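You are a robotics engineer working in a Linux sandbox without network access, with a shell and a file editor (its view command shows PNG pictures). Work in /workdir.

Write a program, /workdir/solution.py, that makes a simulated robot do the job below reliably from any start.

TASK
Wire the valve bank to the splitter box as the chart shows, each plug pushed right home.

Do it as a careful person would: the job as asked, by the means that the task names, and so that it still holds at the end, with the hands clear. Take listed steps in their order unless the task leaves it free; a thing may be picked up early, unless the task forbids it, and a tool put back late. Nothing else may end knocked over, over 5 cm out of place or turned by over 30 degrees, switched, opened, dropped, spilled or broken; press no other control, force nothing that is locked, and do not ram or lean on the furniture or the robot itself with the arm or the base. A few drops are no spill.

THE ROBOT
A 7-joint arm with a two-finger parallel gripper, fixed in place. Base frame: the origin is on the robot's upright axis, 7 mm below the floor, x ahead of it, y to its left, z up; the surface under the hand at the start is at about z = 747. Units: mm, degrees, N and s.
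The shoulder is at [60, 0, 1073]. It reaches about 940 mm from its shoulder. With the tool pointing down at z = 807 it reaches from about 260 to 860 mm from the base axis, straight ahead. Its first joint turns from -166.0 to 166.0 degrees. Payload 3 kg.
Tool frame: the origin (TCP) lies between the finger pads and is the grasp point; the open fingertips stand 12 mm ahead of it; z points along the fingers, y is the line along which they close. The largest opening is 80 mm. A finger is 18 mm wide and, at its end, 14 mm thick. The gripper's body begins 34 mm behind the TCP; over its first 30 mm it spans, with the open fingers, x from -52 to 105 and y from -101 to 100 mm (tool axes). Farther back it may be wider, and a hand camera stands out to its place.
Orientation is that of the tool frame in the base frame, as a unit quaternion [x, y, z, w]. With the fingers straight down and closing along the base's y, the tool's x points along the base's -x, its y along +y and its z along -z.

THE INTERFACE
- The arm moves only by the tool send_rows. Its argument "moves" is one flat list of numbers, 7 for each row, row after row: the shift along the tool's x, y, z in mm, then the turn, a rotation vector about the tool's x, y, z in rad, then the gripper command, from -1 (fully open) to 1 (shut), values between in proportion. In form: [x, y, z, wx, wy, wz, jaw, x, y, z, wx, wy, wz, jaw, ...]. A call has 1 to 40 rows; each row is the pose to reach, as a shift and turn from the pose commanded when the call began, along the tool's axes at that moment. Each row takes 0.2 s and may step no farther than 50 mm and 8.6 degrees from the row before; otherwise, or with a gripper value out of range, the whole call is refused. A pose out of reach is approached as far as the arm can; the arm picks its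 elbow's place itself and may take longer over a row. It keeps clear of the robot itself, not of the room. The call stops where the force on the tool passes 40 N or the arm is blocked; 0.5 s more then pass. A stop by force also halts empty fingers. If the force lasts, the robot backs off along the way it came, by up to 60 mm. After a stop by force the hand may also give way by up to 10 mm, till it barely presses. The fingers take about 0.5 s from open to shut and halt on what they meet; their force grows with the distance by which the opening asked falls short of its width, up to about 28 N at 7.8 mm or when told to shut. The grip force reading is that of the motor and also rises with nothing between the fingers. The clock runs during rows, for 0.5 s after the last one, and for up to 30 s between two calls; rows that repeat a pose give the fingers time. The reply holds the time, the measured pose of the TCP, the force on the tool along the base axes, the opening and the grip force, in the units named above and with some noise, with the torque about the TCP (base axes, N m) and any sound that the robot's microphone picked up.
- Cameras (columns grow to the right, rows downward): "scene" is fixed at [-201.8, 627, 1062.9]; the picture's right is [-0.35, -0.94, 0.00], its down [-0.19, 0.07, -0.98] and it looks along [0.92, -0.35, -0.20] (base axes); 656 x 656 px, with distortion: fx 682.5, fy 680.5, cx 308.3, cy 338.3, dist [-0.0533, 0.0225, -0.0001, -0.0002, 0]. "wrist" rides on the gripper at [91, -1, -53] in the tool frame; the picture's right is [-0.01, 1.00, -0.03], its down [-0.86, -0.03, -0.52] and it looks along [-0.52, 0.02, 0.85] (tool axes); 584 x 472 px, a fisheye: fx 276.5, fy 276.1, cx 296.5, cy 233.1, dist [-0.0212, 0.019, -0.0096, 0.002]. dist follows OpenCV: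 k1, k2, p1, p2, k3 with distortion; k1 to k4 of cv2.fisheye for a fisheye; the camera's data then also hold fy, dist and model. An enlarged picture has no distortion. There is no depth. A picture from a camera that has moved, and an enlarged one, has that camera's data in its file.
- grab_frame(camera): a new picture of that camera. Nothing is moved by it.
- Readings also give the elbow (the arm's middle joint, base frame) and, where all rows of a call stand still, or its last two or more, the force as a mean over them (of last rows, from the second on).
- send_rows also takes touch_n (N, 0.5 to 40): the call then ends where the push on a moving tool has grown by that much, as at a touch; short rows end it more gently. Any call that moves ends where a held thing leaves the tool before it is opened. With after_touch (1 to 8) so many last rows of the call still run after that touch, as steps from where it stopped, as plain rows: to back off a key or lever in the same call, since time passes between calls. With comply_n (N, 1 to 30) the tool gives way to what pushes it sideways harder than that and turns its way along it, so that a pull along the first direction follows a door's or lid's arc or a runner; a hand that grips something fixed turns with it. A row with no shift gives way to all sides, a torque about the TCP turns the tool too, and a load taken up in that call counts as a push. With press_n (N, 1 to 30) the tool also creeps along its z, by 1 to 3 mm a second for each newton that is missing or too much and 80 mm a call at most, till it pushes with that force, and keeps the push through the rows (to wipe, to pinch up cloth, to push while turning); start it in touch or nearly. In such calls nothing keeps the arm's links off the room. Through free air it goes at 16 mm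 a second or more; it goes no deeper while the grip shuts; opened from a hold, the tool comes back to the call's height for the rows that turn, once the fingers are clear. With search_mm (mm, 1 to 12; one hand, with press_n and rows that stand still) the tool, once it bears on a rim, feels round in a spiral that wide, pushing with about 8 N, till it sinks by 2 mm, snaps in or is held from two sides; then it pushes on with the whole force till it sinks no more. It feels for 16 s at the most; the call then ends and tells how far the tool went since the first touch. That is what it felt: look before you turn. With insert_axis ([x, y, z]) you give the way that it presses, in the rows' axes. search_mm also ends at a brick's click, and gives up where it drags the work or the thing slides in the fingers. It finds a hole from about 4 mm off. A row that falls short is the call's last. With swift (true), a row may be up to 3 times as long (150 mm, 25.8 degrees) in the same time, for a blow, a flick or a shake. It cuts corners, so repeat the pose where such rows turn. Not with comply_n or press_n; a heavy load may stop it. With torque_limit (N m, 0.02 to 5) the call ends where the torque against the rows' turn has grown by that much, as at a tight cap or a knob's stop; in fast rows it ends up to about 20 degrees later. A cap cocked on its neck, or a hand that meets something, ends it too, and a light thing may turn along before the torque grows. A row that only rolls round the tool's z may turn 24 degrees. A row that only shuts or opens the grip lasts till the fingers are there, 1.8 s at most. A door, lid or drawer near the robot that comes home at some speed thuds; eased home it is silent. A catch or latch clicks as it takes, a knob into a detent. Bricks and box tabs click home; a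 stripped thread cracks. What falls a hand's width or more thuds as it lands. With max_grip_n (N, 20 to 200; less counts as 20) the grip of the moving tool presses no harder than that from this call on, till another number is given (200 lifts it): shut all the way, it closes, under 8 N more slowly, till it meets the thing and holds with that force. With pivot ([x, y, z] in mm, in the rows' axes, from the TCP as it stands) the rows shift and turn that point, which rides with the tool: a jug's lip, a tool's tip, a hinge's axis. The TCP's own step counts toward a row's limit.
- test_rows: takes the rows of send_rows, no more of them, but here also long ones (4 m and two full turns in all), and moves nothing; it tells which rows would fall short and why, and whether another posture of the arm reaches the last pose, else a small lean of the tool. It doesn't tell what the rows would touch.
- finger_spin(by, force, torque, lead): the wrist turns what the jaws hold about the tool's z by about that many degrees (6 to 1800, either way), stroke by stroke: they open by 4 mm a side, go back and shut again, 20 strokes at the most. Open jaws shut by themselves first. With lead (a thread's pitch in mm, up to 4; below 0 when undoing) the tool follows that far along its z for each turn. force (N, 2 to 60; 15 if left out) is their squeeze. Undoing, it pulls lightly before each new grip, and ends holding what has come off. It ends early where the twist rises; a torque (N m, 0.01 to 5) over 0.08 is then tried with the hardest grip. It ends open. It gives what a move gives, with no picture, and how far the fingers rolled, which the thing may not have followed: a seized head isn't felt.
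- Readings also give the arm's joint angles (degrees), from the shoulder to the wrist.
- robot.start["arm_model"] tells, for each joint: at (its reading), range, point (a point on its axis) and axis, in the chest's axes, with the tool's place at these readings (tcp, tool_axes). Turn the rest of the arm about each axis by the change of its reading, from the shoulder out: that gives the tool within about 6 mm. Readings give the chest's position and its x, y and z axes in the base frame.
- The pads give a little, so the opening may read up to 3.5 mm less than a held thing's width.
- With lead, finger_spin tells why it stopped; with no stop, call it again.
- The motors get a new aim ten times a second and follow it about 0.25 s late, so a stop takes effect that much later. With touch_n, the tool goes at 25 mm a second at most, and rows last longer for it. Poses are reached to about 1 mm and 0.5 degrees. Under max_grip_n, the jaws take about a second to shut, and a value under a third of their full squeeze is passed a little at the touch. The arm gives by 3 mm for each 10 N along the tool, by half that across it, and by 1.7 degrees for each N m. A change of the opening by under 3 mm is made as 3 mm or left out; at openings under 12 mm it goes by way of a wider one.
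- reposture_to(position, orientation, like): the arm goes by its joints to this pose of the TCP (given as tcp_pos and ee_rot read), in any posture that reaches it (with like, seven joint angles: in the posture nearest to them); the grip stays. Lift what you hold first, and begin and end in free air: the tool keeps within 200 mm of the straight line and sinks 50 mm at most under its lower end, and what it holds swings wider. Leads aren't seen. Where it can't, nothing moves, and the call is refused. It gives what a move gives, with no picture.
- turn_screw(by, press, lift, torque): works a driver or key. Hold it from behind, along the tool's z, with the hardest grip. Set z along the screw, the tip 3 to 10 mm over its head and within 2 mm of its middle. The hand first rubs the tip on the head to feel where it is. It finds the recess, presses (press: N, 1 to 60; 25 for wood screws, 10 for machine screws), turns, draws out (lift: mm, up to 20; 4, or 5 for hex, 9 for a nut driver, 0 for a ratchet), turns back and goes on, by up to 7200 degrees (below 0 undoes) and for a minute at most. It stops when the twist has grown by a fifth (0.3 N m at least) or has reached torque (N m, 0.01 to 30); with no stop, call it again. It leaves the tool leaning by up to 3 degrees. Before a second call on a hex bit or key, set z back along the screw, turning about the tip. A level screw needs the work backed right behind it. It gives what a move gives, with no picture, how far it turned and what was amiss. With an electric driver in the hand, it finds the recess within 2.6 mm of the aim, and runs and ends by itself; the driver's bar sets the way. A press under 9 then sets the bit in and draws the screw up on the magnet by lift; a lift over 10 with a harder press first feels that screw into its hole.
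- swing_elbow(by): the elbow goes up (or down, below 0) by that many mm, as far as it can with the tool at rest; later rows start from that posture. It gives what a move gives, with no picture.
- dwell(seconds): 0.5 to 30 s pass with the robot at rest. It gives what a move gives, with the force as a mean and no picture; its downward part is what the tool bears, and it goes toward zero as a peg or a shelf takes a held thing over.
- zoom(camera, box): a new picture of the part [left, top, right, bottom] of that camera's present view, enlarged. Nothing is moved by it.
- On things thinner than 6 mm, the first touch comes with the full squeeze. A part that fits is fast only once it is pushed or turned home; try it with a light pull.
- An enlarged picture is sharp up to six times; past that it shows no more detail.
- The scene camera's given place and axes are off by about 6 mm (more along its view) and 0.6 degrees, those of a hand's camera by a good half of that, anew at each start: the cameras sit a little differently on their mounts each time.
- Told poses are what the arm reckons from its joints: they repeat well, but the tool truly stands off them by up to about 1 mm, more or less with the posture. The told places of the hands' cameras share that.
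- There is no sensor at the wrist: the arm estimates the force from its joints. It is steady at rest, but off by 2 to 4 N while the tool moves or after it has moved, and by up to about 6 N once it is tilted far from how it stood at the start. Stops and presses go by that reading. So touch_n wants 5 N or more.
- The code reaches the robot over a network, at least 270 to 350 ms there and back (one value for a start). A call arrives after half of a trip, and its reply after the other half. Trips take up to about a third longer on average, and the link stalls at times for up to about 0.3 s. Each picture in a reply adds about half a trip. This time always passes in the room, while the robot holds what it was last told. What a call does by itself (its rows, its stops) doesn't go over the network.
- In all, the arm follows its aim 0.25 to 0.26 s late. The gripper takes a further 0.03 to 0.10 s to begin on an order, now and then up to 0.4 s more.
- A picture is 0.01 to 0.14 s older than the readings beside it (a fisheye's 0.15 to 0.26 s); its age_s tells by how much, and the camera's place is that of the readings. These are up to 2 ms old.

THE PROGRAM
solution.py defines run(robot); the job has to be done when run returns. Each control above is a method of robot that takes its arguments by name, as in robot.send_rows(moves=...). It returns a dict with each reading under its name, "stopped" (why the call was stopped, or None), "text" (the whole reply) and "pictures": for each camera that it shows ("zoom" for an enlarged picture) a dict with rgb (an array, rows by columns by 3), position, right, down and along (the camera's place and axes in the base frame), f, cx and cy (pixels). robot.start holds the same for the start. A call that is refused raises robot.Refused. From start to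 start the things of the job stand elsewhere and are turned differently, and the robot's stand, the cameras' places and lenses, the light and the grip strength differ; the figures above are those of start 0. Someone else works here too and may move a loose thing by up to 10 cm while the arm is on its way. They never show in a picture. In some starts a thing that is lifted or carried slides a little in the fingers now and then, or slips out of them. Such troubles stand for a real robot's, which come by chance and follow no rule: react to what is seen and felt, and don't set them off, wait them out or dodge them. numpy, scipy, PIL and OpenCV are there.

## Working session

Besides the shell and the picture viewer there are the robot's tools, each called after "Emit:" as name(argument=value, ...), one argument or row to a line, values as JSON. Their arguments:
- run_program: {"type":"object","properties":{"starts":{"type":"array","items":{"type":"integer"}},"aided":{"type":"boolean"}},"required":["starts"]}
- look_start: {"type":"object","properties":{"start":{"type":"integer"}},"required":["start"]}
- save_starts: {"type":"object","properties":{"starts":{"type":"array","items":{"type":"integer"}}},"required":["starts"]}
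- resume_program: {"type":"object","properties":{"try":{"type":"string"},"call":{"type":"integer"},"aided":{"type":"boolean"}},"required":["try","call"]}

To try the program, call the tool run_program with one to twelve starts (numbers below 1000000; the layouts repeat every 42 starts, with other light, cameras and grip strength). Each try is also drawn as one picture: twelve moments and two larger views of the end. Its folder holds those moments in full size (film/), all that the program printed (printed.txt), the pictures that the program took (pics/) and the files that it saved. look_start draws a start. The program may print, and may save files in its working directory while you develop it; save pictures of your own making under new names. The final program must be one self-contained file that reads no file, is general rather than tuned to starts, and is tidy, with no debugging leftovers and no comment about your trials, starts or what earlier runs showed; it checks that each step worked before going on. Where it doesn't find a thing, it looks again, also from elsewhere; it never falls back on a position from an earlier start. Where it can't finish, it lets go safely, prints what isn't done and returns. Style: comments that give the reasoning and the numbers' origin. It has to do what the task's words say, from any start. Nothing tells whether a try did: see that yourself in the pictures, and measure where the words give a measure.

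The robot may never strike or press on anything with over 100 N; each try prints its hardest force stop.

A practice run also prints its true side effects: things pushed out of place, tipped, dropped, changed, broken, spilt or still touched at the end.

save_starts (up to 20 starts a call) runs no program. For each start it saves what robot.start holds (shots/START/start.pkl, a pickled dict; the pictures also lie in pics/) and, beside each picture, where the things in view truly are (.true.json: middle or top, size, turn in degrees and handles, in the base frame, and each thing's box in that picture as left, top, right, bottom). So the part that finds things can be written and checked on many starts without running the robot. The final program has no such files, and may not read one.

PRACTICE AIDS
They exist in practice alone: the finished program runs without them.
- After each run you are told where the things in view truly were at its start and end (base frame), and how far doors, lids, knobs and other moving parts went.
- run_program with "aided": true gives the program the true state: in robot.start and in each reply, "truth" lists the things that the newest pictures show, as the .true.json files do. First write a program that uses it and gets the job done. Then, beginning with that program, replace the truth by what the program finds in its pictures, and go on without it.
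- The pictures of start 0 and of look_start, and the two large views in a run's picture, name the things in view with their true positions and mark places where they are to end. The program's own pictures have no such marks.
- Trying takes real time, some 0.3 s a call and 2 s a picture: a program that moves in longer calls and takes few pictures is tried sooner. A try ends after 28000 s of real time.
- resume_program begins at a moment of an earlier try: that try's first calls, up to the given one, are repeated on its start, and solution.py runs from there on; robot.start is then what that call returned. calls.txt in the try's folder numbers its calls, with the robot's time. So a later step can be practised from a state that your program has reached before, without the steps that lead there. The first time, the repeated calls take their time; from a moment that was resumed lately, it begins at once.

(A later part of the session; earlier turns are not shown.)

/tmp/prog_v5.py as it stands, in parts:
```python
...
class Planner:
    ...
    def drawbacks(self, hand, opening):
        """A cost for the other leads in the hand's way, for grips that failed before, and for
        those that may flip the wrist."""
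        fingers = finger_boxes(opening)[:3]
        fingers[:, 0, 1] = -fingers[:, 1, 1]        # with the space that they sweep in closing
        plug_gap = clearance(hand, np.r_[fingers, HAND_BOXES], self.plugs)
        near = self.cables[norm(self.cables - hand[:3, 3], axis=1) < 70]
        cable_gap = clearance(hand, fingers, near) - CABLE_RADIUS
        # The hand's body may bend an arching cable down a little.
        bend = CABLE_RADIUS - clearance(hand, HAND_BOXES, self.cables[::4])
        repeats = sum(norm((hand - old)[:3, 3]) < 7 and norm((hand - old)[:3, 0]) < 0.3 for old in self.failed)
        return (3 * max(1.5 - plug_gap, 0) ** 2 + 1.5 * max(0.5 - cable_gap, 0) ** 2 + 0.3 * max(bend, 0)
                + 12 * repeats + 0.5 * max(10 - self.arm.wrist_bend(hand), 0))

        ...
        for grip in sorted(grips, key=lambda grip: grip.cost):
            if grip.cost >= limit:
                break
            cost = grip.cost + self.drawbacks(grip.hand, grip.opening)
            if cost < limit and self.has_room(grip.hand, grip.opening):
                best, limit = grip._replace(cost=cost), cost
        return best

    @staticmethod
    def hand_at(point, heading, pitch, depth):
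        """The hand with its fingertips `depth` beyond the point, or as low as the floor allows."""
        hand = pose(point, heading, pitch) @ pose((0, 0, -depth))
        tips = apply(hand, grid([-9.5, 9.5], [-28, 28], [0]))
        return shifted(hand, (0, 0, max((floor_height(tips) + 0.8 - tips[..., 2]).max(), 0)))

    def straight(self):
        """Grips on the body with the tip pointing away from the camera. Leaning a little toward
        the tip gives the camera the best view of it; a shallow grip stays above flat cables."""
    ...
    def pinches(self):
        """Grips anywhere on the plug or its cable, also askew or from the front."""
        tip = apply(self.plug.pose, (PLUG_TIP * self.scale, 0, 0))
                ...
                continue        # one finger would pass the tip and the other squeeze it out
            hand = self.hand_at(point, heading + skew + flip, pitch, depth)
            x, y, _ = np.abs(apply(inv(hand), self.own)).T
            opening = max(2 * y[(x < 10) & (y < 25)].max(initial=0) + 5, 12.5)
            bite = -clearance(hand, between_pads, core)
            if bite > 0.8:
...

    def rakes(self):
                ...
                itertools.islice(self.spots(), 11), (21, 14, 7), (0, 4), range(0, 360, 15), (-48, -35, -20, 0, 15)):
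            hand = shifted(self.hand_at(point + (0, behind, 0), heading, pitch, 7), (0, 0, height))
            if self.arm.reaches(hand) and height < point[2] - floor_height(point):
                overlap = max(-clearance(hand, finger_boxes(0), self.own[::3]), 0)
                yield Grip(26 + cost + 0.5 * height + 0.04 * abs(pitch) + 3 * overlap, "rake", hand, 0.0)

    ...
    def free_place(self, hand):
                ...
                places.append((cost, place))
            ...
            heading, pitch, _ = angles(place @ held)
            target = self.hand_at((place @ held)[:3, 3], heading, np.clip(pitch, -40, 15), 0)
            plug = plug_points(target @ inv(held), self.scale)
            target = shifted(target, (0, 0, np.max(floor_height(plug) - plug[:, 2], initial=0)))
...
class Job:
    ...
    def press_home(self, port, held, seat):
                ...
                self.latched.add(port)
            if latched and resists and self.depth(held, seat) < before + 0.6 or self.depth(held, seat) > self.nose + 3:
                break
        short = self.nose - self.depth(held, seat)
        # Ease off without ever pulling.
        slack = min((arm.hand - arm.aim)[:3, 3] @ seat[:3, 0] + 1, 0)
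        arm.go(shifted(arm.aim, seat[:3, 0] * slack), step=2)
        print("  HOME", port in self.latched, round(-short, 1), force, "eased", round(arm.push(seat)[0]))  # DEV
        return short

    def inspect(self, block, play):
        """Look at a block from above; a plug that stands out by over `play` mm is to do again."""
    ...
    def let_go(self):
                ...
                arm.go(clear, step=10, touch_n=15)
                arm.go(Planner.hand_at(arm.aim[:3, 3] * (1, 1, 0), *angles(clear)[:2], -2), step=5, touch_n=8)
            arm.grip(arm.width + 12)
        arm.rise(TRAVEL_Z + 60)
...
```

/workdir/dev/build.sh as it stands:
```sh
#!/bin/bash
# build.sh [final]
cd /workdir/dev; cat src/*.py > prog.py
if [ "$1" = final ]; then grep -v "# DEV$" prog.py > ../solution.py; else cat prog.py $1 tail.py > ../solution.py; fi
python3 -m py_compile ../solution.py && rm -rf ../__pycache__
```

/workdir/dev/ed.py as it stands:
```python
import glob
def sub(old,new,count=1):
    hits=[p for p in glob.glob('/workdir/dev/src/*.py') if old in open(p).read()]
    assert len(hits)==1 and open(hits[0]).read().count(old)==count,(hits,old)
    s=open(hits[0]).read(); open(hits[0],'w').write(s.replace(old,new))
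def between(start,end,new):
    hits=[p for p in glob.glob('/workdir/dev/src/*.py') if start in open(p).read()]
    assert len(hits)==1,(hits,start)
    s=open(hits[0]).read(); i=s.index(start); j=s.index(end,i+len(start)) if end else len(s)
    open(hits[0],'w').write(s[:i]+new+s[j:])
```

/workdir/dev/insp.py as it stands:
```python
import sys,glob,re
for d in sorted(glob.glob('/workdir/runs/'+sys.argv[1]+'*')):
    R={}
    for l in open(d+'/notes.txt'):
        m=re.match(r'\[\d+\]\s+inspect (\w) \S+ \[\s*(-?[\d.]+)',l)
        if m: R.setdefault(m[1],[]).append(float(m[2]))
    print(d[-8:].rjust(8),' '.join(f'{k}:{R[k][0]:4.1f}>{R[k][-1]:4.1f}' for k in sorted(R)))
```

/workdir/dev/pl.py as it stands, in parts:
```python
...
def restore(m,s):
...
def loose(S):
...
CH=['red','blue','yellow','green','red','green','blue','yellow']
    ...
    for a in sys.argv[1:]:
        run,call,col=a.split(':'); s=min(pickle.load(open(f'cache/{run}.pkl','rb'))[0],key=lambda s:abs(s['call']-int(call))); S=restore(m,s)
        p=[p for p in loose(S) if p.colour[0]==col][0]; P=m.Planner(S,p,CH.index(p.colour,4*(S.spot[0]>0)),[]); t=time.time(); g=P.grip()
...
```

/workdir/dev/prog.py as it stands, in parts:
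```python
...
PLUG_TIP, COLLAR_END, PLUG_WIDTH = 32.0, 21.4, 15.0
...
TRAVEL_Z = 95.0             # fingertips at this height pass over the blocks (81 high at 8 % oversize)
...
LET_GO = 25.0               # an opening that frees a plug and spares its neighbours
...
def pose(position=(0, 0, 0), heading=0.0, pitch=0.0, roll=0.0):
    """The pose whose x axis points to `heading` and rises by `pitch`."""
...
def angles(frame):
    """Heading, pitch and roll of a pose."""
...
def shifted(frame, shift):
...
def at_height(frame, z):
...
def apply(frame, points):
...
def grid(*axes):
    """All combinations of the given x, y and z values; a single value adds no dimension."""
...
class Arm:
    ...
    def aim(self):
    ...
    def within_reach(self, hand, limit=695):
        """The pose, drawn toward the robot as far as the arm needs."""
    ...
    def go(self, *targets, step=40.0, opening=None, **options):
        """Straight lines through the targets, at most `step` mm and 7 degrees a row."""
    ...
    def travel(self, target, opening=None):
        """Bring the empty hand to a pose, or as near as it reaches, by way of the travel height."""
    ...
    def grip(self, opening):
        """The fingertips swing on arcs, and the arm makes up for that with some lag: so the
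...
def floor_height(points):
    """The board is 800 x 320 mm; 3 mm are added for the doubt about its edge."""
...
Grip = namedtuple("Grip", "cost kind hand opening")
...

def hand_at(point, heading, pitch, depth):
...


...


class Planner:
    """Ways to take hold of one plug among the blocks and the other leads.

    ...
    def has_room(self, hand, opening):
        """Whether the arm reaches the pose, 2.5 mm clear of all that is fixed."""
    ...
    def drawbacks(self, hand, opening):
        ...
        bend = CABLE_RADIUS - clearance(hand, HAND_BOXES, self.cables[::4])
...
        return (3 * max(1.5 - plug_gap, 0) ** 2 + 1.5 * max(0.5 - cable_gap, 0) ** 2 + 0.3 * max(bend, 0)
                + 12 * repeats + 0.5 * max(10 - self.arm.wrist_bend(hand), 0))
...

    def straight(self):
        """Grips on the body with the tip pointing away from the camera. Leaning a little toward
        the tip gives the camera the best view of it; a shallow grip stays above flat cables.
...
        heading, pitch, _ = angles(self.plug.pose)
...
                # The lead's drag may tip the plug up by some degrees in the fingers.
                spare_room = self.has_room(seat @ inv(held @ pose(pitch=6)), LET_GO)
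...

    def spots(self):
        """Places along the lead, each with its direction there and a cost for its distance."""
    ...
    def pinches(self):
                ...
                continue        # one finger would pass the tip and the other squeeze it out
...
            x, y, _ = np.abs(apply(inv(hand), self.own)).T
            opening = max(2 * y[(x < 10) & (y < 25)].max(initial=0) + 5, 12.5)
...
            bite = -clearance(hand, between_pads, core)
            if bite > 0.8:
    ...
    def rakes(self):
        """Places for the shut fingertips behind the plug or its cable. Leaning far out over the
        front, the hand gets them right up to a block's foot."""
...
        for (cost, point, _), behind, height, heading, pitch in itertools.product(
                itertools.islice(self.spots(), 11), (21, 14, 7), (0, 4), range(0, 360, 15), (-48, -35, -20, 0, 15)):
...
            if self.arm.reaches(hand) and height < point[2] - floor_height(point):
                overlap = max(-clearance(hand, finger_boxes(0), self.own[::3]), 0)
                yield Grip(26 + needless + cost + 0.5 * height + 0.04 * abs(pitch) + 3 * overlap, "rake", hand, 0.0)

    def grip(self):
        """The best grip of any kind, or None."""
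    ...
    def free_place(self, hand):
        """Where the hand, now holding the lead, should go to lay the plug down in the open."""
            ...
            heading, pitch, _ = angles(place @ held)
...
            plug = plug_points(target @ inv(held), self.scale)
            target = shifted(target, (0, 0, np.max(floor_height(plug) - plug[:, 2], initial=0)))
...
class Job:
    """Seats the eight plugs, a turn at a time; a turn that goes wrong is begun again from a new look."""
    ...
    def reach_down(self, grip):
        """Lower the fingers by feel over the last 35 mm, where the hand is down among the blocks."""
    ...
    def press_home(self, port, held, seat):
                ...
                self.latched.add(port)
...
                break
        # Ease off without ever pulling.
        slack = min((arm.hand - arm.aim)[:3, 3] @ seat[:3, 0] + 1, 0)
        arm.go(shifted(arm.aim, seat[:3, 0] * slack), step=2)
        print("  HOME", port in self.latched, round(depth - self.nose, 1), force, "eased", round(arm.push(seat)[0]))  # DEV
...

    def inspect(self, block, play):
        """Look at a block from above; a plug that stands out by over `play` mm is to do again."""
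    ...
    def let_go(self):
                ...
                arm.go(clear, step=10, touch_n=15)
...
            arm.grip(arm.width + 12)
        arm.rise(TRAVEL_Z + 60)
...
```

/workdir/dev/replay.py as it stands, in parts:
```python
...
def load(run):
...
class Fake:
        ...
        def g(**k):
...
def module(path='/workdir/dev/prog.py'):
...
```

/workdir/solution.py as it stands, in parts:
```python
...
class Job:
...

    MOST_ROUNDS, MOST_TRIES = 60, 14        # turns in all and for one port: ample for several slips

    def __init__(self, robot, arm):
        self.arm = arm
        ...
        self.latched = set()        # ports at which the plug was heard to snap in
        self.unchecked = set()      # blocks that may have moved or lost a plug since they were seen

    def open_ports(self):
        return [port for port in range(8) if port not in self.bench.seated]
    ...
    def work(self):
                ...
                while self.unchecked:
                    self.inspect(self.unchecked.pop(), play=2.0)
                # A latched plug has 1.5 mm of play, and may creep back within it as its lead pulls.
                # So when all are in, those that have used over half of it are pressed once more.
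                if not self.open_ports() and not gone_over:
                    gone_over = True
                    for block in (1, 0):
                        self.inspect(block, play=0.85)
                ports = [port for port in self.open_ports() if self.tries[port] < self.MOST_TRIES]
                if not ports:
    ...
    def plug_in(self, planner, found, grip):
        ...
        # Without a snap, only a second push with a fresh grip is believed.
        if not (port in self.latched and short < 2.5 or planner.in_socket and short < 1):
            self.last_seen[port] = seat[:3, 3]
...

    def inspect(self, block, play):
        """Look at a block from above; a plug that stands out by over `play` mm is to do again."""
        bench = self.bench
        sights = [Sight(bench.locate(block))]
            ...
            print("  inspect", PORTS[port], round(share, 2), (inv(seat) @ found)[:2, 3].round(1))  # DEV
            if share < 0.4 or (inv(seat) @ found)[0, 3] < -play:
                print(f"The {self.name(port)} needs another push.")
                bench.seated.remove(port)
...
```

View /tmp/m.png

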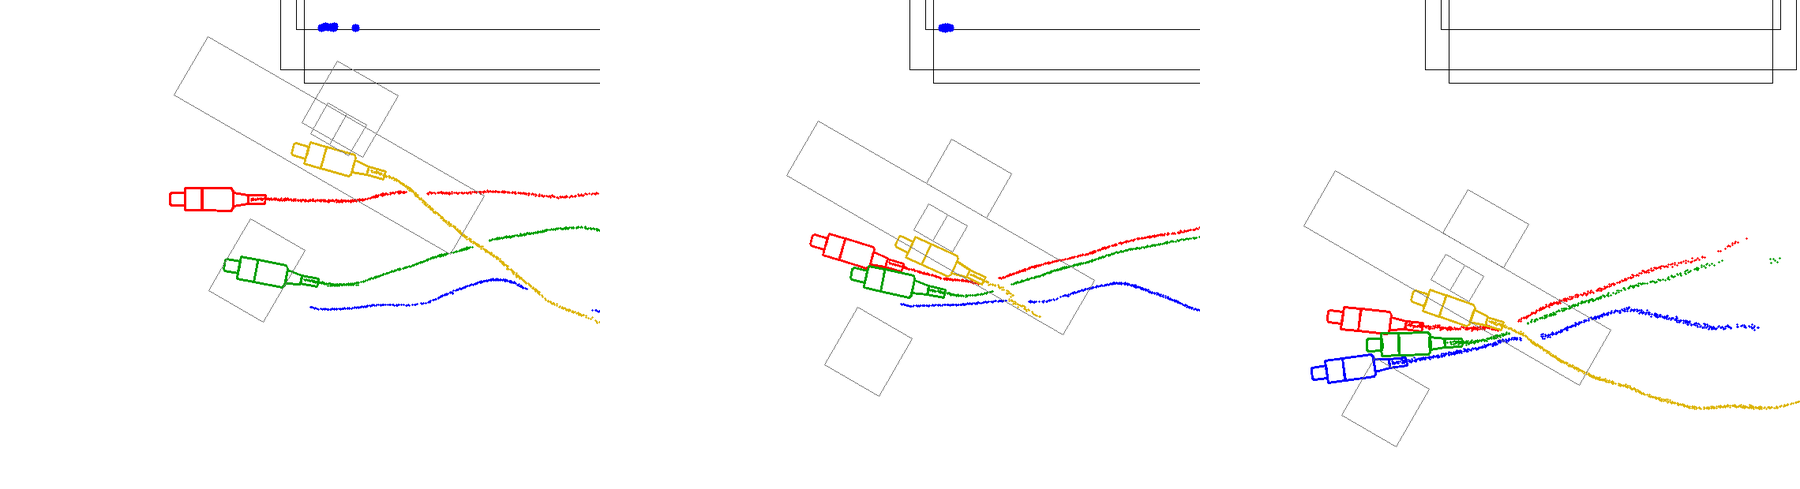

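```bash
cd /workdir/dev; cp -r src src_v5; cp prog.py /tmp/prog_v5.py; grep -n "hand_at" src/*.py; cat > e.py <<'E'
from ed import *
between('''    @staticmethod
    def hand_at(''','''    def spots(self):''','''    def straight(self):
        """Grips on the body with the tip pointing away from the camera. Leaning a little toward
        the tip gives the camera the best view of it; a shallow grip stays above flat cables.
        The fingers pass it by 4.5 mm, or in a tight spot by half that, the errors of sight and arm."""
        heading, pitch, _ = angles(self.plug.pose)
        seat = self.bench.seat(self.port)
        for along, lean, depth, gap in itertools.product((0, -4, 4, 8), range(-20, 21, 5), (6, 3.5), (4.5, 2.25)):
            point, opening = apply(self.plug.pose, (along, 0, 0)), PLUG_WIDTH * self.scale + 2 * gap
            hand = off_floor(hand_at(point, heading, pitch + lean, depth), opening)
            held = inv(hand) @ self.plug.pose
            # Fingers that the board's edge keeps from reaching under the plug's axis squeeze it out.
            if apply(inv(hand), point)[2] > 2 and self.has_room(seat @ inv(held), LET_GO):
                # The lead's drag may tip the plug up by some degrees in the fingers.
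                spare_room = self.has_room(seat @ inv(held @ pose(pitch=6)), LET_GO)
                cost = 0.15 * abs(along) + 0.08 * abs(lean + 5) + 0.8 * (6 - depth) + 1.5 * (gap < 4)
                yield Grip(cost + 4 * (not spare_room), "straight", hand, opening)

''')
sub('''class Planner:
''','''def hand_at(point, heading, pitch, depth):
    """The hand with its fingertips `depth` beyond the point."""
    return pose(point, heading, pitch) @ pose((0, 0, -depth))


def off_floor(hand, opening):
    """The hand, raised as far as its fingers need to stay 0.8 mm above the board and the table."""
    outer = opening / 2 + 14
    corners = apply(hand, grid([-9.5, 9.5], [-outer, outer], [0, 4, 8]))
    return shifted(hand, (0, 0, np.max(floor_height(corners) + 0.8 - corners[..., 2], initial=0)))


class Planner:
''')
sub('''            hand = self.hand_at(point, heading + skew + flip, pitch, depth)
            x, y, _ = np.abs(apply(inv(hand), self.own)).T
            opening = max(2 * y[(x < 10) & (y < 25)].max(initial=0) + 5, 12.5)
''','''            hand = off_floor(hand_at(point, heading + skew + flip, pitch, depth), 12.5)
            x, y, _ = np.abs(apply(inv(hand), self.own)).T
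            opening = max(2 * y[(x < 10) & (y < 25)].max(initial=0) + 5, 12.5)
            hand = off_floor(hand, opening)
''')
sub('''        front, the hand gets them right up to a block's foot."""
''','''        front, the hand gets them right up to a block's foot."""
        # Raking a plug that is well clear of the blocks would only crowd it against the others.
        needless = 0.6 * max(-80 - self.middle[1], 0)
''')
sub('''            hand = shifted(self.hand_at(point + (0, behind, 0), heading, pitch, 7), (0, 0, height))
''','''            hand = shifted(off_floor(hand_at(point + (0, behind, 0), heading, pitch, 7), 0), (0, 0, height))
''')
sub('''yield Grip(26 + cost + 0.5 * height''','''yield Grip(26 + needless + cost + 0.5 * height''')
sub('''            target = self.hand_at((place @ held)[:3, 3], heading, np.clip(pitch, -40, 15), 0)
''','''            target = off_floor(pose((place @ held)[:3, 3], heading, np.clip(pitch, -40, 15)), 30)
''')
sub('''                arm.go(Planner.hand_at(arm.aim[:3, 3] * (1, 1, 0), *angles(clear)[:2], -2), step=5, touch_n=8)
''','''                arm.go(off_floor(at_height(arm.aim, 2), 30), step=5, touch_n=8)
''')
sub('''        repeats = sum(norm((hand - old)[:3, 3]) < 7 and norm((hand - old)[:3, 0]) < 0.3 for old in self.failed)
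''','''        # A failure at the same spot counts by half if the hand then stood at another angle.
        repeats = sum(1 if norm((hand - old)[:3, 0]) < 0.3 else 0.5
                      for old in self.failed if norm((hand - old)[:3, 3]) < 7)
''')
sub('''            if latched and resists and self.depth(held, seat) < before + 0.6 or self.depth(held, seat) > self.nose + 3:
                break
        short = self.nose - self.depth(held, seat)
''','''            depth = self.depth(held, seat)
            if latched and resists and depth < before + 0.6 or depth > self.nose + 3:
                break
''')
sub('''port in self.latched, round(-short, 1), force''','''port in self.latched, round(depth - self.nose, 1), force''')
sub('''        return short

    def inspect''','''        return self.nose - depth

    def inspect''')
E
python3 e.py && ./build.sh
cat > t9.py <<'E'
from pl import *
a,b=module('/tmp/prog_v5.py'),module()
for run in sys.argv[1:]:
    n=0
    for s in pickle.load(open(f'cache/{run}.pkl','rb'))[0]:
        if '949' in run and s['call'] not in (28,41,72,139,157,211,323,441,601,637): continue
        for i in range(len(loose(restore(a,s)))):
            out=[]
            for m in (a,b):
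                S=restore(m,s); p=loose(S)[i]; P=m.Planner(S,p,CH.index(p.colour,4*(S.spot[0]>0)),[]); g=P.grip()
                out.append(g and (g.kind,round(float(g.cost)),(np.linalg.inv(p.pose)@g.hand)[:3,3].round().astype(int).tolist(),m.angles(g.hand)[:2].round().astype(int).tolist(),round(float(g.opening)), g.kind=='pinch' and P.free_place(g.hand) is None and 'NOPLACE' or ''))
            n+=1
            if out[0]!=out[1]: print(run[4:],s['call'],p.colour[0],p.pose[:3,3].round(),*out,flush=True)
    print(run,n)
E
(timeout 560 python3 t9.py 026_start949 > /tmp/o1 2>&1 & timeout 560 python3 t9.py 019_start12 019_start20 019_start22 > /tmp/o2 2>&1; wait); cat /tmp/o1 /tmp/o2
```

```text
src/f_plan.py:74:    def hand_at(point, heading, pitch, depth):
src/f_plan.py:85:            hand = self.hand_at(apply(self.plug.pose, (along, 0, 0)), heading, pitch + lean, depth)
src/f_plan.py:119:            hand = self.hand_at(point, heading + skew + flip, pitch, depth)
src/f_plan.py:132:            hand = shifted(self.hand_at(point + (0, behind, 0), heading, pitch, 7), (0, 0, height))
src/f_plan.py:185:            target = self.hand_at((place @ held)[:3, 3], heading, np.clip(pitch, -40, 15), 0)
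src/g_job.py:379:                arm.go(Planner.hand_at(arm.aim[:3, 3] * (1, 1, 0), *angles(clear)[:2], -2), step=5, touch_n=8)
start949 41 y [-248. -115.    7.] ('rake', 26, [9, -19, -6], [60, 0], 0, '') ('pinch', 32, [-60, 6, -2], [127, -30], 16, '')
start949 41 g [-275. -130.    7.] ('rake', 39, [-72, -39, -6], [105, 0], 0, '') ('pinch', 51, [-90, -26, -4], [-163, 15], 12, '')
start949 72 y [-247. -147.    7.] ('rake', 26, [7, -20, -6], [60, 0], 0, '') ('pinch', 27, [-89, 11, -13], [150, 0], 12, '')
start949 72 g [-274. -168.    0.] ('rake', 37, [-55, -20, 3], [75, -48], 0, '') ('pinch', 67, [-95, -20, 0], [-153, -45], 12, '')
start949 72 b [-309. -183.   -1.] ('straight', 13, [3, 0, 3], [-173, -5], 19, '') ('pinch', 17, [19, 0, -2], [-173, -30], 19, '')
start949 139 g [-274. -167.    0.] ('rake', 29, [-9, -16, 6], [75, -48], 0, '') ('pinch', 51, [-63, -6, 0], [-163, -45], 12, '')
start949 139 b [-312. -184.   -1.] ('straight', 5, [3, 0, 3], [-171, -5], 19, '') ('pinch', 16, [10, 0, -2], [-171, -30], 19, '')
start949 157 g [-274. -167.    0.] ('rake', 29, [-9, -16, 6], [75, -48], 0, '') ('pinch', 54, [-63, -6, 0], [-162, -45], 12, '')
start949 157 b [-313. -184.   -1.] ('straight', 2, [3, 0, 3], [-171, -5], 19, '') ('pinch', 16, [10, 0, -2], [-171, -30], 19, '')
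start949 211 g [-274. -167.   -0.] ('rake', 29, [-20, -17, 5], [75, -35], 0, '') ('pinch', 49, [-44, -1, 2], [8, -30], 12, '')
start949 323 r [-282. -173.   -1.] ('rake', 26, [-5, -20, 2], [75, 0], 0, '') ('pinch', 27, [-28, 0, 4], [-167, 15], 12, '')
start949 323 g [-271. -191.   -1.] ('rake', 29, [-9, -19, 9], [15, -20], 0, '') ('pinch', 41, [29, 0, -2], [-149, -15], 19, '')
start949 441 r [-282. -178.    0.] ('straight', 0, [-1, 0, 2], [-163, -10], 23, '') ('pinch', 17, [-9, 0, 0], [-163, 0], 19, '')
start949 601 r [-280. -176.   -1.] ('straight', 0, [-1, 0, 3], [-165, -5], 23, '') ('pinch', 17, [-21, 0, 2], [-165, 0], 13, '')
start949 637 r [-282. -174.   -1.] ('straight', 0, [-1, 0, 3], [-166, -5], 23, '') ('pinch', 18, [-21, 0, 2], [-166, 0], 13, '')
026_start949 23
start12 44 y [-271. -188.   -1.] ('straight', 0, [-1, 0, 2], [143, -5], 24, '') ('straight', 1, [-5, 0, -6], [143, -5], 24, '')
start12 219 y [-271. -188.   -1.] ('straight', 0, [-1, 0, 2], [144, -5], 24, '') ('straight', 1, [-5, 0, -6], [144, -5], 24, '')
```

```bash
cd /workdir/dev; cat > /tmp/t2.py <<'E'
# test only: sweep the plugs into a heap at the board's edge first
_work = Job.work
def work(self):
    for x in (-265, 265):
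        hand = pose((x, -38, 0.8), 90, 15)
        hand = self.arm.within_reach(hand, 712)
        self.arm.travel(at_height(hand, TRAVEL_Z), 0.0)
        try: self.reach_down(Grip(0, "rake", hand, 0.0))
        except Setback: pass
        self.arm.go(shifted(self.arm.aim, (0, -135 - hand[1, 3], 0)), step=5, touch_n=12)
    _work(self)
Job.work = work
E
./build.sh /tmp/t2.py
```

```text
(no output)
```

Emit:
run_program(
  starts=[949,1,14,6],
  aided=true,
)

```text
start 949: the program ran to its end; ended at 994 s after 486 calls; force stops 0; side effects: none; picture: runs/027_start949/film.png
truly, at the start (base frame, mm): yellow lead middle [481.0, 310.0, 753.0]; yellow plug middle [352.0, 547.0, 757.0], turned 29.0 degrees; yellow plug middle [720.0, 190.0, 758.0], turned -94.0 degrees; red lead middle [488.0, 376.0, 752.0]; red plug middle [280.0, 583.0, 757.0], turned 45.0 degrees; red plug middle [696.0, 170.0, 757.0], turned -135.0 degrees; green lead middle [486.0, 335.0, 753.0]; green plug middle [272.0, 526.0, 757.0], turned 34.0 degrees; green plug middle [694.0, 136.0, 757.0], turned -130.0 degrees; blue lead middle [437.0, 337.0, 752.0]; blue plug middle [235.0, 531.0, 757.0], turned 43.0 degrees; blue plug middle [615.0, 143.0, 757.0], turned -162.0 degrees; valve bank middle [477.0, 549.0, 784.0], turned -45.0 degrees
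truly, at the end (base frame, mm): yellow lead middle [498.0, 302.0, 766.0]; yellow plug middle [459.0, 492.0, 796.0], turned 135.0 degrees; yellow plug middle [705.0, 247.0, 797.0], turned 135.0 degrees; red lead middle [477.0, 371.0, 766.0]; red plug middle [380.0, 571.0, 796.0], turned -44.0 degrees; red plug middle [613.0, 339.0, 797.0], turned -45.0 degrees; green lead middle [477.0, 329.0, 765.0]; green plug middle [499.0, 452.0, 797.0], turned -46.0 degrees; green plug middle [644.0, 309.0, 797.0], turned -45.0 degrees; blue lead middle [462.0, 328.0, 766.0]; blue plug middle [419.0, 532.0, 797.0], turned -46.0 degrees; blue plug middle [674.0, 278.0, 796.0], turned -46.0 degrees; valve bank middle [479.0, 552.0, 784.0], turned -45.0 degrees; wiring board middle [557.0, 417.0, 746.0], turned -45.0 degrees; wiring chart middle [747.0, 609.0, 879.0], turned -45.0 degrees; splitter box middle [699.0, 333.0, 783.0], turned -45.0 degrees
[486] All eight plugs are home.

start 1: the program ran to its end; ended at 777 s after 392 calls; force stops 0; side effects: none; picture: runs/027_start1/film.png
truly, at the start (base frame, mm): yellow lead middle [624.0, 384.0, 755.0]; yellow plug middle [409.0, 586.0, 759.0], turned 47.0 degrees; yellow plug middle [839.0, 181.0, 759.0], turned -133.0 degrees; red lead middle [550.0, 383.0, 757.0]; red plug middle [360.0, 586.0, 759.0], turned 51.0 degrees; red plug middle [729.0, 175.0, 759.0], turned -119.0 degrees; green lead middle [581.0, 343.0, 755.0]; green plug middle [366.0, 534.0, 759.0], turned 51.0 degrees; green plug middle [785.0, 145.0, 759.0], turned -148.0 degrees; blue lead middle [532.0, 330.0, 755.0]; blue plug middle [317.0, 533.0, 759.0], turned 47.0 degrees; blue plug middle [748.0, 127.0, 759.0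], turned -133.0 degrees
truly, at the end (base frame, mm): yellow lead middle [570.0, 303.0, 772.0]; yellow plug middle [542.0, 491.0, 804.0], turned -44.0 degrees; yellow plug middle [797.0, 250.0, 804.0], turned -43.0 degrees; red lead middle [529.0, 381.0, 775.0]; red plug middle [450.0, 577.0, 804.0], turned -44.0 degrees; red plug middle [692.0, 349.0, 804.0], turned -43.0 degrees; green lead middle [590.0, 335.0, 774.0]; green plug middle [588.0, 448.0, 804.0], turned -42.0 degrees; green plug middle [727.0, 316.0, 804.0], turned 19.0 degrees; blue lead middle [548.0, 321.0, 770.0]; blue plug middle [496.0, 534.0, 804.0], turned -43.0 degrees; blue plug middle [762.0, 283.0, 804.0], turned -43.0 degrees; splitter box middle [788.0, 345.0, 789.0], turned -43.0 degrees; wiring board middle [643.0, 426.0, 748.0], turned -43.0 degrees; wiring chart middle [842.0, 624.0, 884.0], turned -43.0 degrees; valve bank middle [562.0, 558.0, 790.0], turned -43.0 degrees
[392] All eight plugs are home.

start 14: the program ran to its end; ended at 736 s after 370 calls; force stops 0; side effects: none; picture: runs/027_start14/film.png
truly, at the start (base frame, mm): yellow lead middle [565.0, 353.0, 754.0]; yellow plug middle [354.0, 559.0, 759.0], turned 46.0 degrees; yellow plug middle [775.0, 146.0, 759.0], turned -134.0 degrees; red lead middle [516.0, 353.0, 754.0]; red plug middle [305.0, 560.0, 759.0], turned 46.0 degrees; red plug middle [727.0, 147.0, 759.0], turned -134.0 degrees; green lead middle [521.0, 312.0, 754.0]; green plug middle [308.0, 509.0, 759.0], turned 44.0 degrees; green plug middle [718.0, 97.0, 759.0], turned -129.0 degrees; blue lead middle [473.0, 314.0, 754.0]; blue plug middle [260.0, 510.0, 759.0], turned 55.0 degrees; blue plug middle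 [677.0, 110.0, 759.0], turned -144.0 degrees
truly, at the end (base frame, mm): yellow lead middle [511.0, 274.0, 772.0]; yellow plug middle [485.0, 464.0, 802.0], turned -166.0 degrees; yellow plug middle [735.0, 219.0, 802.0], turned 135.0 degrees; red lead middle [456.0, 331.0, 772.0]; red plug middle [398.0, 549.0, 802.0], turned -44.0 degrees; red plug middle [635.0, 317.0, 802.0], turned -44.0 degrees; green lead middle [481.0, 301.0, 772.0]; green plug middle [528.0, 421.0, 802.0], turned -46.0 degrees; green plug middle [668.0, 284.0, 802.0], turned -45.0 degrees; blue lead middle [497.0, 310.0, 773.0]; blue plug middle [442.0, 506.0, 802.0], turned -44.0 degrees; blue plug middle [702.0, 251.0, 802.0], turned -44.0 degrees; valve bank middle [506.0, 529.0, 789.0], turned -44.0 degrees; wiring board middle [585.0, 395.0, 747.0], turned -44.0 degrees; wiring chart middle [679.0, 681.0, 866.0], turned -44.0 degrees; splitter box middle [727.0, 311.0, 788.0], turned -44.0 degrees
[370] All eight plugs are home.

start 6: the program ran to its end; ended at 1236 s after 632 calls; force stops 0; side effects: none; picture: runs/027_start6/film.png
truly, at the start (base frame, mm): yellow lead middle [638.0, -13.0, 751.0]; yellow plug middle [600.0, 278.0, 755.0], turned 8.0 degrees; yellow plug middle [677.0, -304.0, 755.0], turned -172.0 degrees; red lead middle [598.0, -2.0, 751.0]; red plug middle [557.0, 271.0, 755.0], turned 0.0 degrees; red plug middle [639.0, -276.0, 755.0], turned -163.0 degrees; green lead middle [575.0, -17.0, 751.0]; green plug middle [533.0, 265.0, 755.0], turned 12.0 degrees; green plug middle [595.0, -302.0, 755.0], turned -174.0 degrees; blue lead middle [533.0, 3.0, 751.0]; blue plug middle [495.0, 294.0, 755.0], turned 8.0 degrees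; blue plug middle [572.0, -288.0, 755.0], turned -172.0 degrees; splitter box middle [738.0, -146.0, 783.0], turned -82.0 degrees
truly, at the end (base frame, mm): yellow lead middle [583.0, -36.0, 770.0]; yellow plug middle [647.0, 126.0, 797.0], turned 96.0 degrees; yellow plug middle [693.0, -220.0, 796.0], turned 98.0 degrees; red lead middle [572.0, 28.0, 769.0]; red plug middle [632.0, 241.0, 797.0], turned -83.0 degrees; red plug middle [675.0, -87.0, 797.0], turned -82.0 degrees; green lead middle [581.0, -28.0, 767.0]; green plug middle [654.0, 68.0, 797.0], turned -83.0 degrees; green plug middle [681.0, -132.0, 796.0], turned -82.0 degrees; blue lead middle [550.0, -30.0, 764.0]; blue plug middle [639.0, 183.0, 796.0], turned -81.0 degrees; blue plug middle [687.0, -176.0, 797.0], turned -82.0 degrees; splitter box middle [742.0, -146.0, 783.0], turned -82.0 degrees; wiring board middle [680.0, 8.0, 744.0], turned -82.0 degrees; wiring chart middle [959.0, 29.0, 879.0], turned -84.0 degrees; valve bank middle [701.0, 162.0, 784.0], turned -82.0 degrees
[632] All eight plugs are home.
```

```bash
cd /workdir/dev; python3 odd.py 027 | grep -v "^ *$" | cut -c1-170
```

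```text
== 027_start1 cal 38 38 1.047: y3~ g4 yD~ gB rA b2 y3 bC~ bC r1
   337 yD strai w2 H -1.2 F14 e0 The yellow plug for port 3 needs another push.
    y3 OK
== 027_start14 cal 38 38 1.018: y3~ b2 g4 gB~ gB rA~ rA y3 bC yD r1 OK
== 027_start6 cal 38 38 0.972:
   40 b2 strai r0.76(0.9,1.5) w2 H 0.7 F14 e4
    g4~
   89 rA strai Setback: the fingers met something on the way down
   105 g4 strai w5 H -0.4 F14 e4 i2:1.0,-1.2
   143 y3 rake
    rA~
   190 rA strai h1.0(0.4,-3.1,-3.9) w4 H 0.0 F14 e5
   226 yD strai r0.61(-0.2,1.1) w1 H -0.4 F14 e2
   257 gB pinch Setback: the fingers met something on the way down
    y3~ gB~
   323 bC strai r0.68(-0.6,1.4) w2 H -0.8 F14 e3 i2:1.0,-1.3
   357 y3 strai r0.7(-0.1,1.) w2 H -1.4 F14 e5 i2:1.0,-1.3 iD:1.0,-1.3
   391 gB strai w3 H -0.2 F14 e3 iD:1.0,-1.3 i2:1.0,-1.4 i3:1.0,-1.3
   427 r1 strai w5 H -1.5 F14 e4 i1:1.0,-1.2 i2:1.0,-1.5 i3:1.0,-1.3 iD:1.0,-1.2 The red plug for port A needs another push. The green plug for port B needs another push.
    g4
   488 b2 strai w1 H -1.6 F14 e4 i2:1.0,-1.2
   508 bC strai w1 H -1.6 F14 e4 i2:1.0,-1.4
    rA
   550 y3 strai w1 H -1.4 F14 e5 i2:1.0,-1.4 i3:1.0,-1.2
   570 gB strai w1 H -1.1 F14 e4 i2:1.0,-1.5 i3:1.0,-1.3
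   592 yD strai w1 H -0.9 F14 e3 i2:1.0,-1.4 i3:1.0,-1.2
   615 r1 strai w1 H -1.4 F14 e4 i1:1.0,-1.3 i2:1.0,-1.6 i3:1.0,-1.4 All eight plugs are home.
== 027_start949 cal 38 38 0.941:
   40 g4 strai Setback: the fingers met something on the way down
    gB~ gB yD~ rA~ b2~
   152 g4 strai h1.0(0.4,1.6,4.2) w4 H 0.5 F14 e3
    y3~
   204 bC strai h1.0(1.3,-4.9,-6.4) w2 H 0.1 F14 e4
    rA~ r1 y3~ rA b2 y3~ y3
   431 yD strai w2 H 0.4 F14 e4 The yellow plug for port 3 needs another push.
    y3 OK
```

```bash
cd /workdir/dev; python3 insp.py 027; grep -h "calibrated" ../runs/027_*/notes.txt; grep "rim" ../runs/027_start6/notes.txt | cut -c1-60 | tr '\n' ' '; awk -F'[][]' '($2>=488 && $2<=503)' ../runs/027_start6/notes.txt | cut -c1-120; cat > t10.py <<'E'
from replay import *
m=module()
for run in sys.argv[1:]:
    L=pickle.load(open(f'/workdir/runs/{run}/log.pkl','rb'))
    for name in ('valve bank','splitter box'):
        for n,k,r in L[::-1]:
            T=r.get('truth',[]); B=[t for t in T if t['name']==name]
            if not B: continue
            F=m.pose(B[0]['centre'],B[0]['yaw']); P=[m.apply(np.linalg.inv(F),t['centre']) for t in T if 'plug' in t['name']]; P=sorted([p for p in P if abs(p[0])<110],key=lambda p:p[0])
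            if len(P)==4:
                print(run,name,B[0]['size'],np.round([p[1]+B[0]['size'][1]/2 for p in P],1),np.round([p[2] for p in P],1),[t['size'] for t in T if 'plug' in t['name']][0]); break
E
python3 t10.py 027_start6 027_start1 027_start14 027_start949
```

```text
7_start1 1:-0.6>-0.5 2:-0.5>-0.6 3:-0.4>-0.6 4:-0.4>-0.2 A: 0.0>-0.4 B:-0.1>-0.2 C: 0.2> 0.1 D:-0.3>-0.4
_start14 1:-0.6>-0.5 2:-0.5>-0.5 3:-0.5>-0.7 4:-0.2>-0.5 A:-0.1>-0.4 B:-0.2>-0.3 C:-0.1>-0.1 D:-0.2>-0.4
7_start6 1:-1.2>-1.3 2:-1.1>-1.6 3:-1.0>-1.4 4:-0.9>-1.1 A:-0.8>-0.9 B:-0.8>-0.9 C:-0.8>-0.8 D:-1.0>-1.1
start949 1:-0.4>-0.8 2:-0.3>-0.3 3:-0.6>-0.6 4:-0.5>-0.6 A:-0.3>-0.1 B:-0.1>-0.1 C: 0.1>-0.2 D:-0.2>-0.3
[18] calibrated 38 38 [-0.12 -1.99  6.14 -0.19  0.07  0.05] 1.047 [160.1  40. ] 0.0
[18] calibrated 38 38 [-2.44  5.14  2.33  0.13  0.19  0.2 ] 1.018 [159.9  39.9] 0.02
[18] calibrated 38 38 [-6.47  0.53 -2.99  0.02  0.    0.23] 0.972 [159.9  39.9] 0.02
[18] calibrated 38 38 [-0.38 -2.32  2.61 -0.04 -0.07  0.13] 0.941 [160.   39.9] 0.01
[49]   rim [0.76 0.9  1.5 ] [115]   rim [ 0.75 -0.1   0.9 ] [201]   rim [0.76 0.6  0.8 ] [235]   rim [ 0.61 -0.2   1.1 ] [332]   rim [ 0.68 -0.6   1.4 ] [366]   rim [ 0.7 -0.1  1. ] [400]   rim [0.6 0.4 0.9] [436]   rim [0.82 0.7  0.9 ] [488]   option red plug for port 1 [-238.  -21.   50.] [90. -1.] 0 54 ('straight', 0.0, array([90., -6.]))
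[488]   option blue plug for port 2 [-179.  -21.   49.] [91. -1.] 0.0 54 ('straight', 0.0, array([91., -6.]))
[488]   option yellow plug for port 3 [-122.  -21.   49.] [88. -1.] 0.38 54 ('straight', 0.0, array([88., -6.]))
[488] DO blue plug for port 2 straight
[490]   check 1.0 [ 0.2 -0.2  0. ] [-0.3  0.  -0. ]
[493]   down [0.3 0.5 0.4] [-1. -0. -0.] 23.9 None
[494]   width 13.7 14.6
[495]     home [ 8.5 -0.8  0.9] [ 9.  1. -2.] 
[497]     wiggle 5
[497]     home [ 8.7 -0.5  0.9] [11.  1. -1.] 
[498]   HOME True -1.6 14 eased 4
[502]   block 0 [-0.6  4.8] -0.04
[502]   inspect 2 1.0 [-1.2 -0.3]
[502]   inspect 4 1.0 [-0.9 -0.6]
027_start6 valve bank [243.0, 86.0, 72.0] [-14.3 -15.5 -15.5 -16.6] [13. 12. 13. 13.] [14.0, 14.0, 52.0]
027_start6 splitter box [194.0, 86.0, 70.0] [-15.1 -15.5 -15.6 -15.8] [14. 13. 14. 13.] [14.0, 14.0, 52.0]
027_start1 valve bank [262.0, 92.0, 78.0] [-16.5 -16.6 -16.6 -16.7] [14. 14. 14. 14.] [16.0, 16.0, 56.0]
027_start1 splitter box [209.0, 92.0, 75.0] [-16.5 -16.8 -17.1 -17.3] [15. 15. 15. 15.] [16.0, 16.0, 56.0]
027_start14 valve bank [255.0, 90.0, 75.0] [-15.6 -16.  -16.3 -17.4] [13. 13. 13. 13.] [15.0, 15.0, 54.0]
027_start14 splitter box [204.0, 90.0, 73.0] [-14.6 -15.4 -15.5 -15.6] [14. 14. 14. 14.] [15.0, 15.0, 54.0]
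027_start949 valve bank [235.0, 83.0, 70.0] [-15.1 -15.1 -15.1 -15.1] [12. 13. 12. 13.] [14.0, 14.0, 50.0]
027_start949 splitter box [188.0, 83.0, 68.0] [-15.1 -14.4 -15.1 -15.1] [14. 14. 13. 14.] [14.0, 14.0, 50.0]
```

```bash
cd /workdir/dev; cat > e.py <<'E'
from ed import *
sub('''        self.unchecked = set()      # blocks that may have moved or lost a plug since they were seen
''','''        self.unchecked = set()      # blocks that may have moved or lost a plug since they were seen
        self.first_gaps = ({}, {})  # by block and port: the gap at the collar, as seen after the push
''')
sub('''                    self.inspect(self.unchecked.pop(), play=2.0)
                # A latched plug has 1.5 mm of play, and may creep back within it as its lead pulls.
                # So when all are in, those that have used over half of it are pressed once more.
''','''                    self.inspect(self.unchecked.pop(), self.MOST_GAP)
                # A latched plug may creep back within its play as its lead pulls. So when all are in,
                # those that stand half a millimetre farther out than at first are pressed once more.
''')
sub('''                        self.inspect(block, play=0.85)
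''','''                        self.inspect(block, np.median(list(self.first_gaps[block].values())) + 0.5)
''')
sub('''ample for several slips
''','''ample for several slips
    MOST_GAP = 2.5                          # a latched plug's 1.5 mm of play, and 1 mm for the camera
''')
sub('''port in self.latched and short < 2.5 or''','''port in self.latched and short < self.MOST_GAP or''')
sub('''    def inspect(self, block, play):
        """Look at a block from above; a plug that stands out by over `play` mm is to do again."""
''','''    def inspect(self, block, most_gap):
        """Look at a block from above; a plug that stands out by over `most_gap` is to do again."""
''')
sub('''            if share < 0.4 or (inv(seat) @ found)[0, 3] < -play:
''','''            gap = -(inv(seat) @ found)[0, 3]
            self.first_gaps[block].setdefault(port, gap)
            if share < 0.4 or gap > most_gap:
''')
E
python3 e.py && ./build.sh final; cp -r src src_v6; cd ..; awk 'length>118 {print FILENAME": "FNR": "length}' solution.py; grep -n " $\|DEV\|truth\|open(" solution.py; wc -l solution.py
python3 - <<'E'
import ast,collections
t=ast.parse(open('/workdir/solution.py').read())
loads=collections.Counter(n.id for n in ast.walk(t) if isinstance(n,ast.Name) and isinstance(n.ctx,ast.Load)); attrs={n.attr for n in ast.walk(t) if isinstance(n,ast.Attribute) and isinstance(n.ctx,ast.Load)}
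for n in ast.walk(t):
    if isinstance(n,(ast.FunctionDef,ast.ClassDef)) and n.name not in loads and n.name not in attrs and n.name not in('__init__','run'): print('unused def',n.name)
    if isinstance(n,ast.Attribute) and isinstance(n.ctx,ast.Store) and n.attr not in attrs: print('unused attr',n.attr)
    if isinstance(n,ast.FunctionDef):
        L={x.id for x in ast.walk(n) if isinstance(x,ast.Name) and isinstance(x.ctx,ast.Load)}
        for v in {x.id for x in ast.walk(n) if isinstance(x,ast.Name) and isinstance(x.ctx,ast.Store)}|{a.arg for a in n.args.args}:
            if v not in L and v not in('_','self'): print('unused var',n.name,v)
for n in t.body:
    if isinstance(n,ast.Assign):
        for x in ast.walk(n.targets[0]):
            if isinstance(x,ast.Name) and x.id not in loads: print('unused const',x.id)
E
sed -n '/^class Job/,/def urgency/p;/    def enter/,$p' solution.py
```

```text
1446 solution.py
class Job:
    """Seats the eight plugs, a turn at a time; a turn that goes wrong is begun again from a new look."""

    MOST_ROUNDS, MOST_TRIES = 60, 14        # turns in all and for one port: ample for several slips
    MOST_GAP = 2.5                          # a latched plug's 1.5 mm of play, and 1 mm for the camera

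    def __init__(self, robot, arm):
        self.arm = arm
        self.bench = Bench(robot, arm)
        self.chart = self.bench.read_chart()
        self.nose = (PLUG_TIP - COLLAR_END) * self.bench.scale
        self.tries = Counter()      # by port
        self.failed = []            # hand poses of grips that came to nothing
        self.last_seen = {}         # by port: where its plug is thought to lie
        self.latched = set()        # ports at which the plug was heard to snap in
        self.unchecked = set()      # blocks that may have moved or lost a plug since they were seen
        self.first_gaps = ({}, {})  # by block and port: the gap at the collar, as seen after the push

    def open_ports(self):
        return [port for port in range(8) if port not in self.bench.seated]

    def name(self, port):
        return f"{self.chart[port]} plug for port {PORTS[port]}"

    def both_loose(self, port):
        """Whether neither end of this port's lead is plugged in."""
        return all(self.chart[other] != self.chart[port] for other in self.bench.seated)

    def work(self):
        gone_over = False
        for _ in range(self.MOST_ROUNDS):
            try:
                while self.unchecked:
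                    self.inspect(self.unchecked.pop(), self.MOST_GAP)
                # A latched plug may creep back within its play as its lead pulls. So when all are in,
                # those that stand half a millimetre farther out than at first are pressed once more.
                if not self.open_ports() and not gone_over:
                    gone_over = True
                    for block in (1, 0):
                        self.inspect(block, np.median(list(self.first_gaps[block].values())) + 0.5)
                ports = [port for port in self.open_ports() if self.tries[port] < self.MOST_TRIES]
                if not ports:
                    return
                self.take_turn(ports)
            except (Setback, self.arm.robot.Refused) as setback:
                print(f"Setback: {setback}")
                self.let_go()
                self.unchecked = {0, 1}

    def urgency(self, port):
    def enter(self, held, seat, feel):
        """Put the nose into the socket, with `feel` searching round it; back off if that fails.

        Under 13 N even a tight plug sinks by 5 mm, while one on the rim stays put."""
        arm = self.arm
        far, near = (seat @ pose((-self.nose - gap, 0, 0)) @ inv(held) for gap in (8, 2))
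        arm.glide(far, step=4)
        arm.glide(near, step=3)
        if feel:
            axis = (inv(TOOL_IN_HAND) @ held)[:3, 0]
            arm.send([arm.aim] * 10, press_n=10, search_mm=4, insert_axis=[float(value) for value in axis])
        for _ in range(7):
            self.press(seat, 13, 3)
            if self.depth(held, seat) > 3.5:
                return True
        arm.glide(far, step=4)
        return False

    def press_home(self, port, held, seat):
        """Press till the plug snaps in, and on till it stands at its stop, some 1.5 mm farther.
        Returns how far short of its seat it seems to end.

        The blocks may slide from 16 N on, so the push rises only as far as it has to. Going on
        3 mm past the seat would only mean that the block or the grip is sliding."""
        arm = self.arm
        for force in [14] * 8 + [17] * 3 + [21, 21, 25, 25, 29, 29]:
            before, latched = self.depth(held, seat), port in self.latched
            resists = self.press(seat, force, 1.8, give=0.8)
            if "snap" in " ".join(arm.sounds):
                self.latched.add(port)
            depth = self.depth(held, seat)
            if latched and resists and depth < before + 0.6 or depth > self.nose + 3:
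                break
        # Ease off without ever pulling.
        slack = min((arm.hand - arm.aim)[:3, 3] @ seat[:3, 0] + 1, 0)
        arm.go(shifted(arm.aim, seat[:3, 0] * slack), step=2)
        return self.nose - depth

    def inspect(self, block, most_gap):
        """Look at a block from above; a plug that stands out by over `most_gap` is to do again."""
        bench = self.bench
        sights = [Sight(bench.locate(block))]
        for port in sorted(port for port in bench.seated if port // 4 == block):
            seat = bench.seat(port)
            found, share = fit_plug(sights, self.chart[port], seat, bench.scale, (5, 2, 0.02, 3, 0.2), False)
            gap = -(inv(seat) @ found)[0, 3]
            self.first_gaps[block].setdefault(port, gap)
            if share < 0.4 or gap > most_gap:
                print(f"The {self.name(port)} needs another push.")
                bench.seated.remove(port)
                self.last_seen[port] = seat[:3, 3]

    def let_go(self):
        """Lay down whatever is held, well in front of the blocks, and lift the hand clear."""
        arm = self.arm
        if arm.opening == 0 and arm.width > 1:
            if arm.hand[2, 3] > 25:
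                clear = shifted(arm.aim, (0, min(-120 - arm.aim[1, 3], 0), 0))
                arm.go(clear, step=10, touch_n=15)
                arm.go(off_floor(at_height(arm.aim, 2), 30), step=5, touch_n=8)
            arm.grip(arm.width + 12)
        arm.rise(TRAVEL_Z + 60)


def run(robot):
    try:
        job = Job(robot, Arm(robot))
    except (Setback, robot.Refused) as setback:
        print(f"Nothing is wired: {setback}")
        return
    job.work()
    job.let_go()
    left = [job.name(port) for port in job.open_ports()]
    print(f"Not done: {', '.join(left)}." if left else "All eight plugs are home.")
```

```bash
cd /workdir/dev; cat > e.py <<'E'
from ed import *
sub('''# hand poses of grips that came to nothing''','''# hand poses of past grips: where a plug still lies, one has failed''')
E
python3 e.py && ./build.sh final; md5sum ../solution.py
```

```text
9cb532ac0a599fccefab5dda9b2503df  ../solution.py
```

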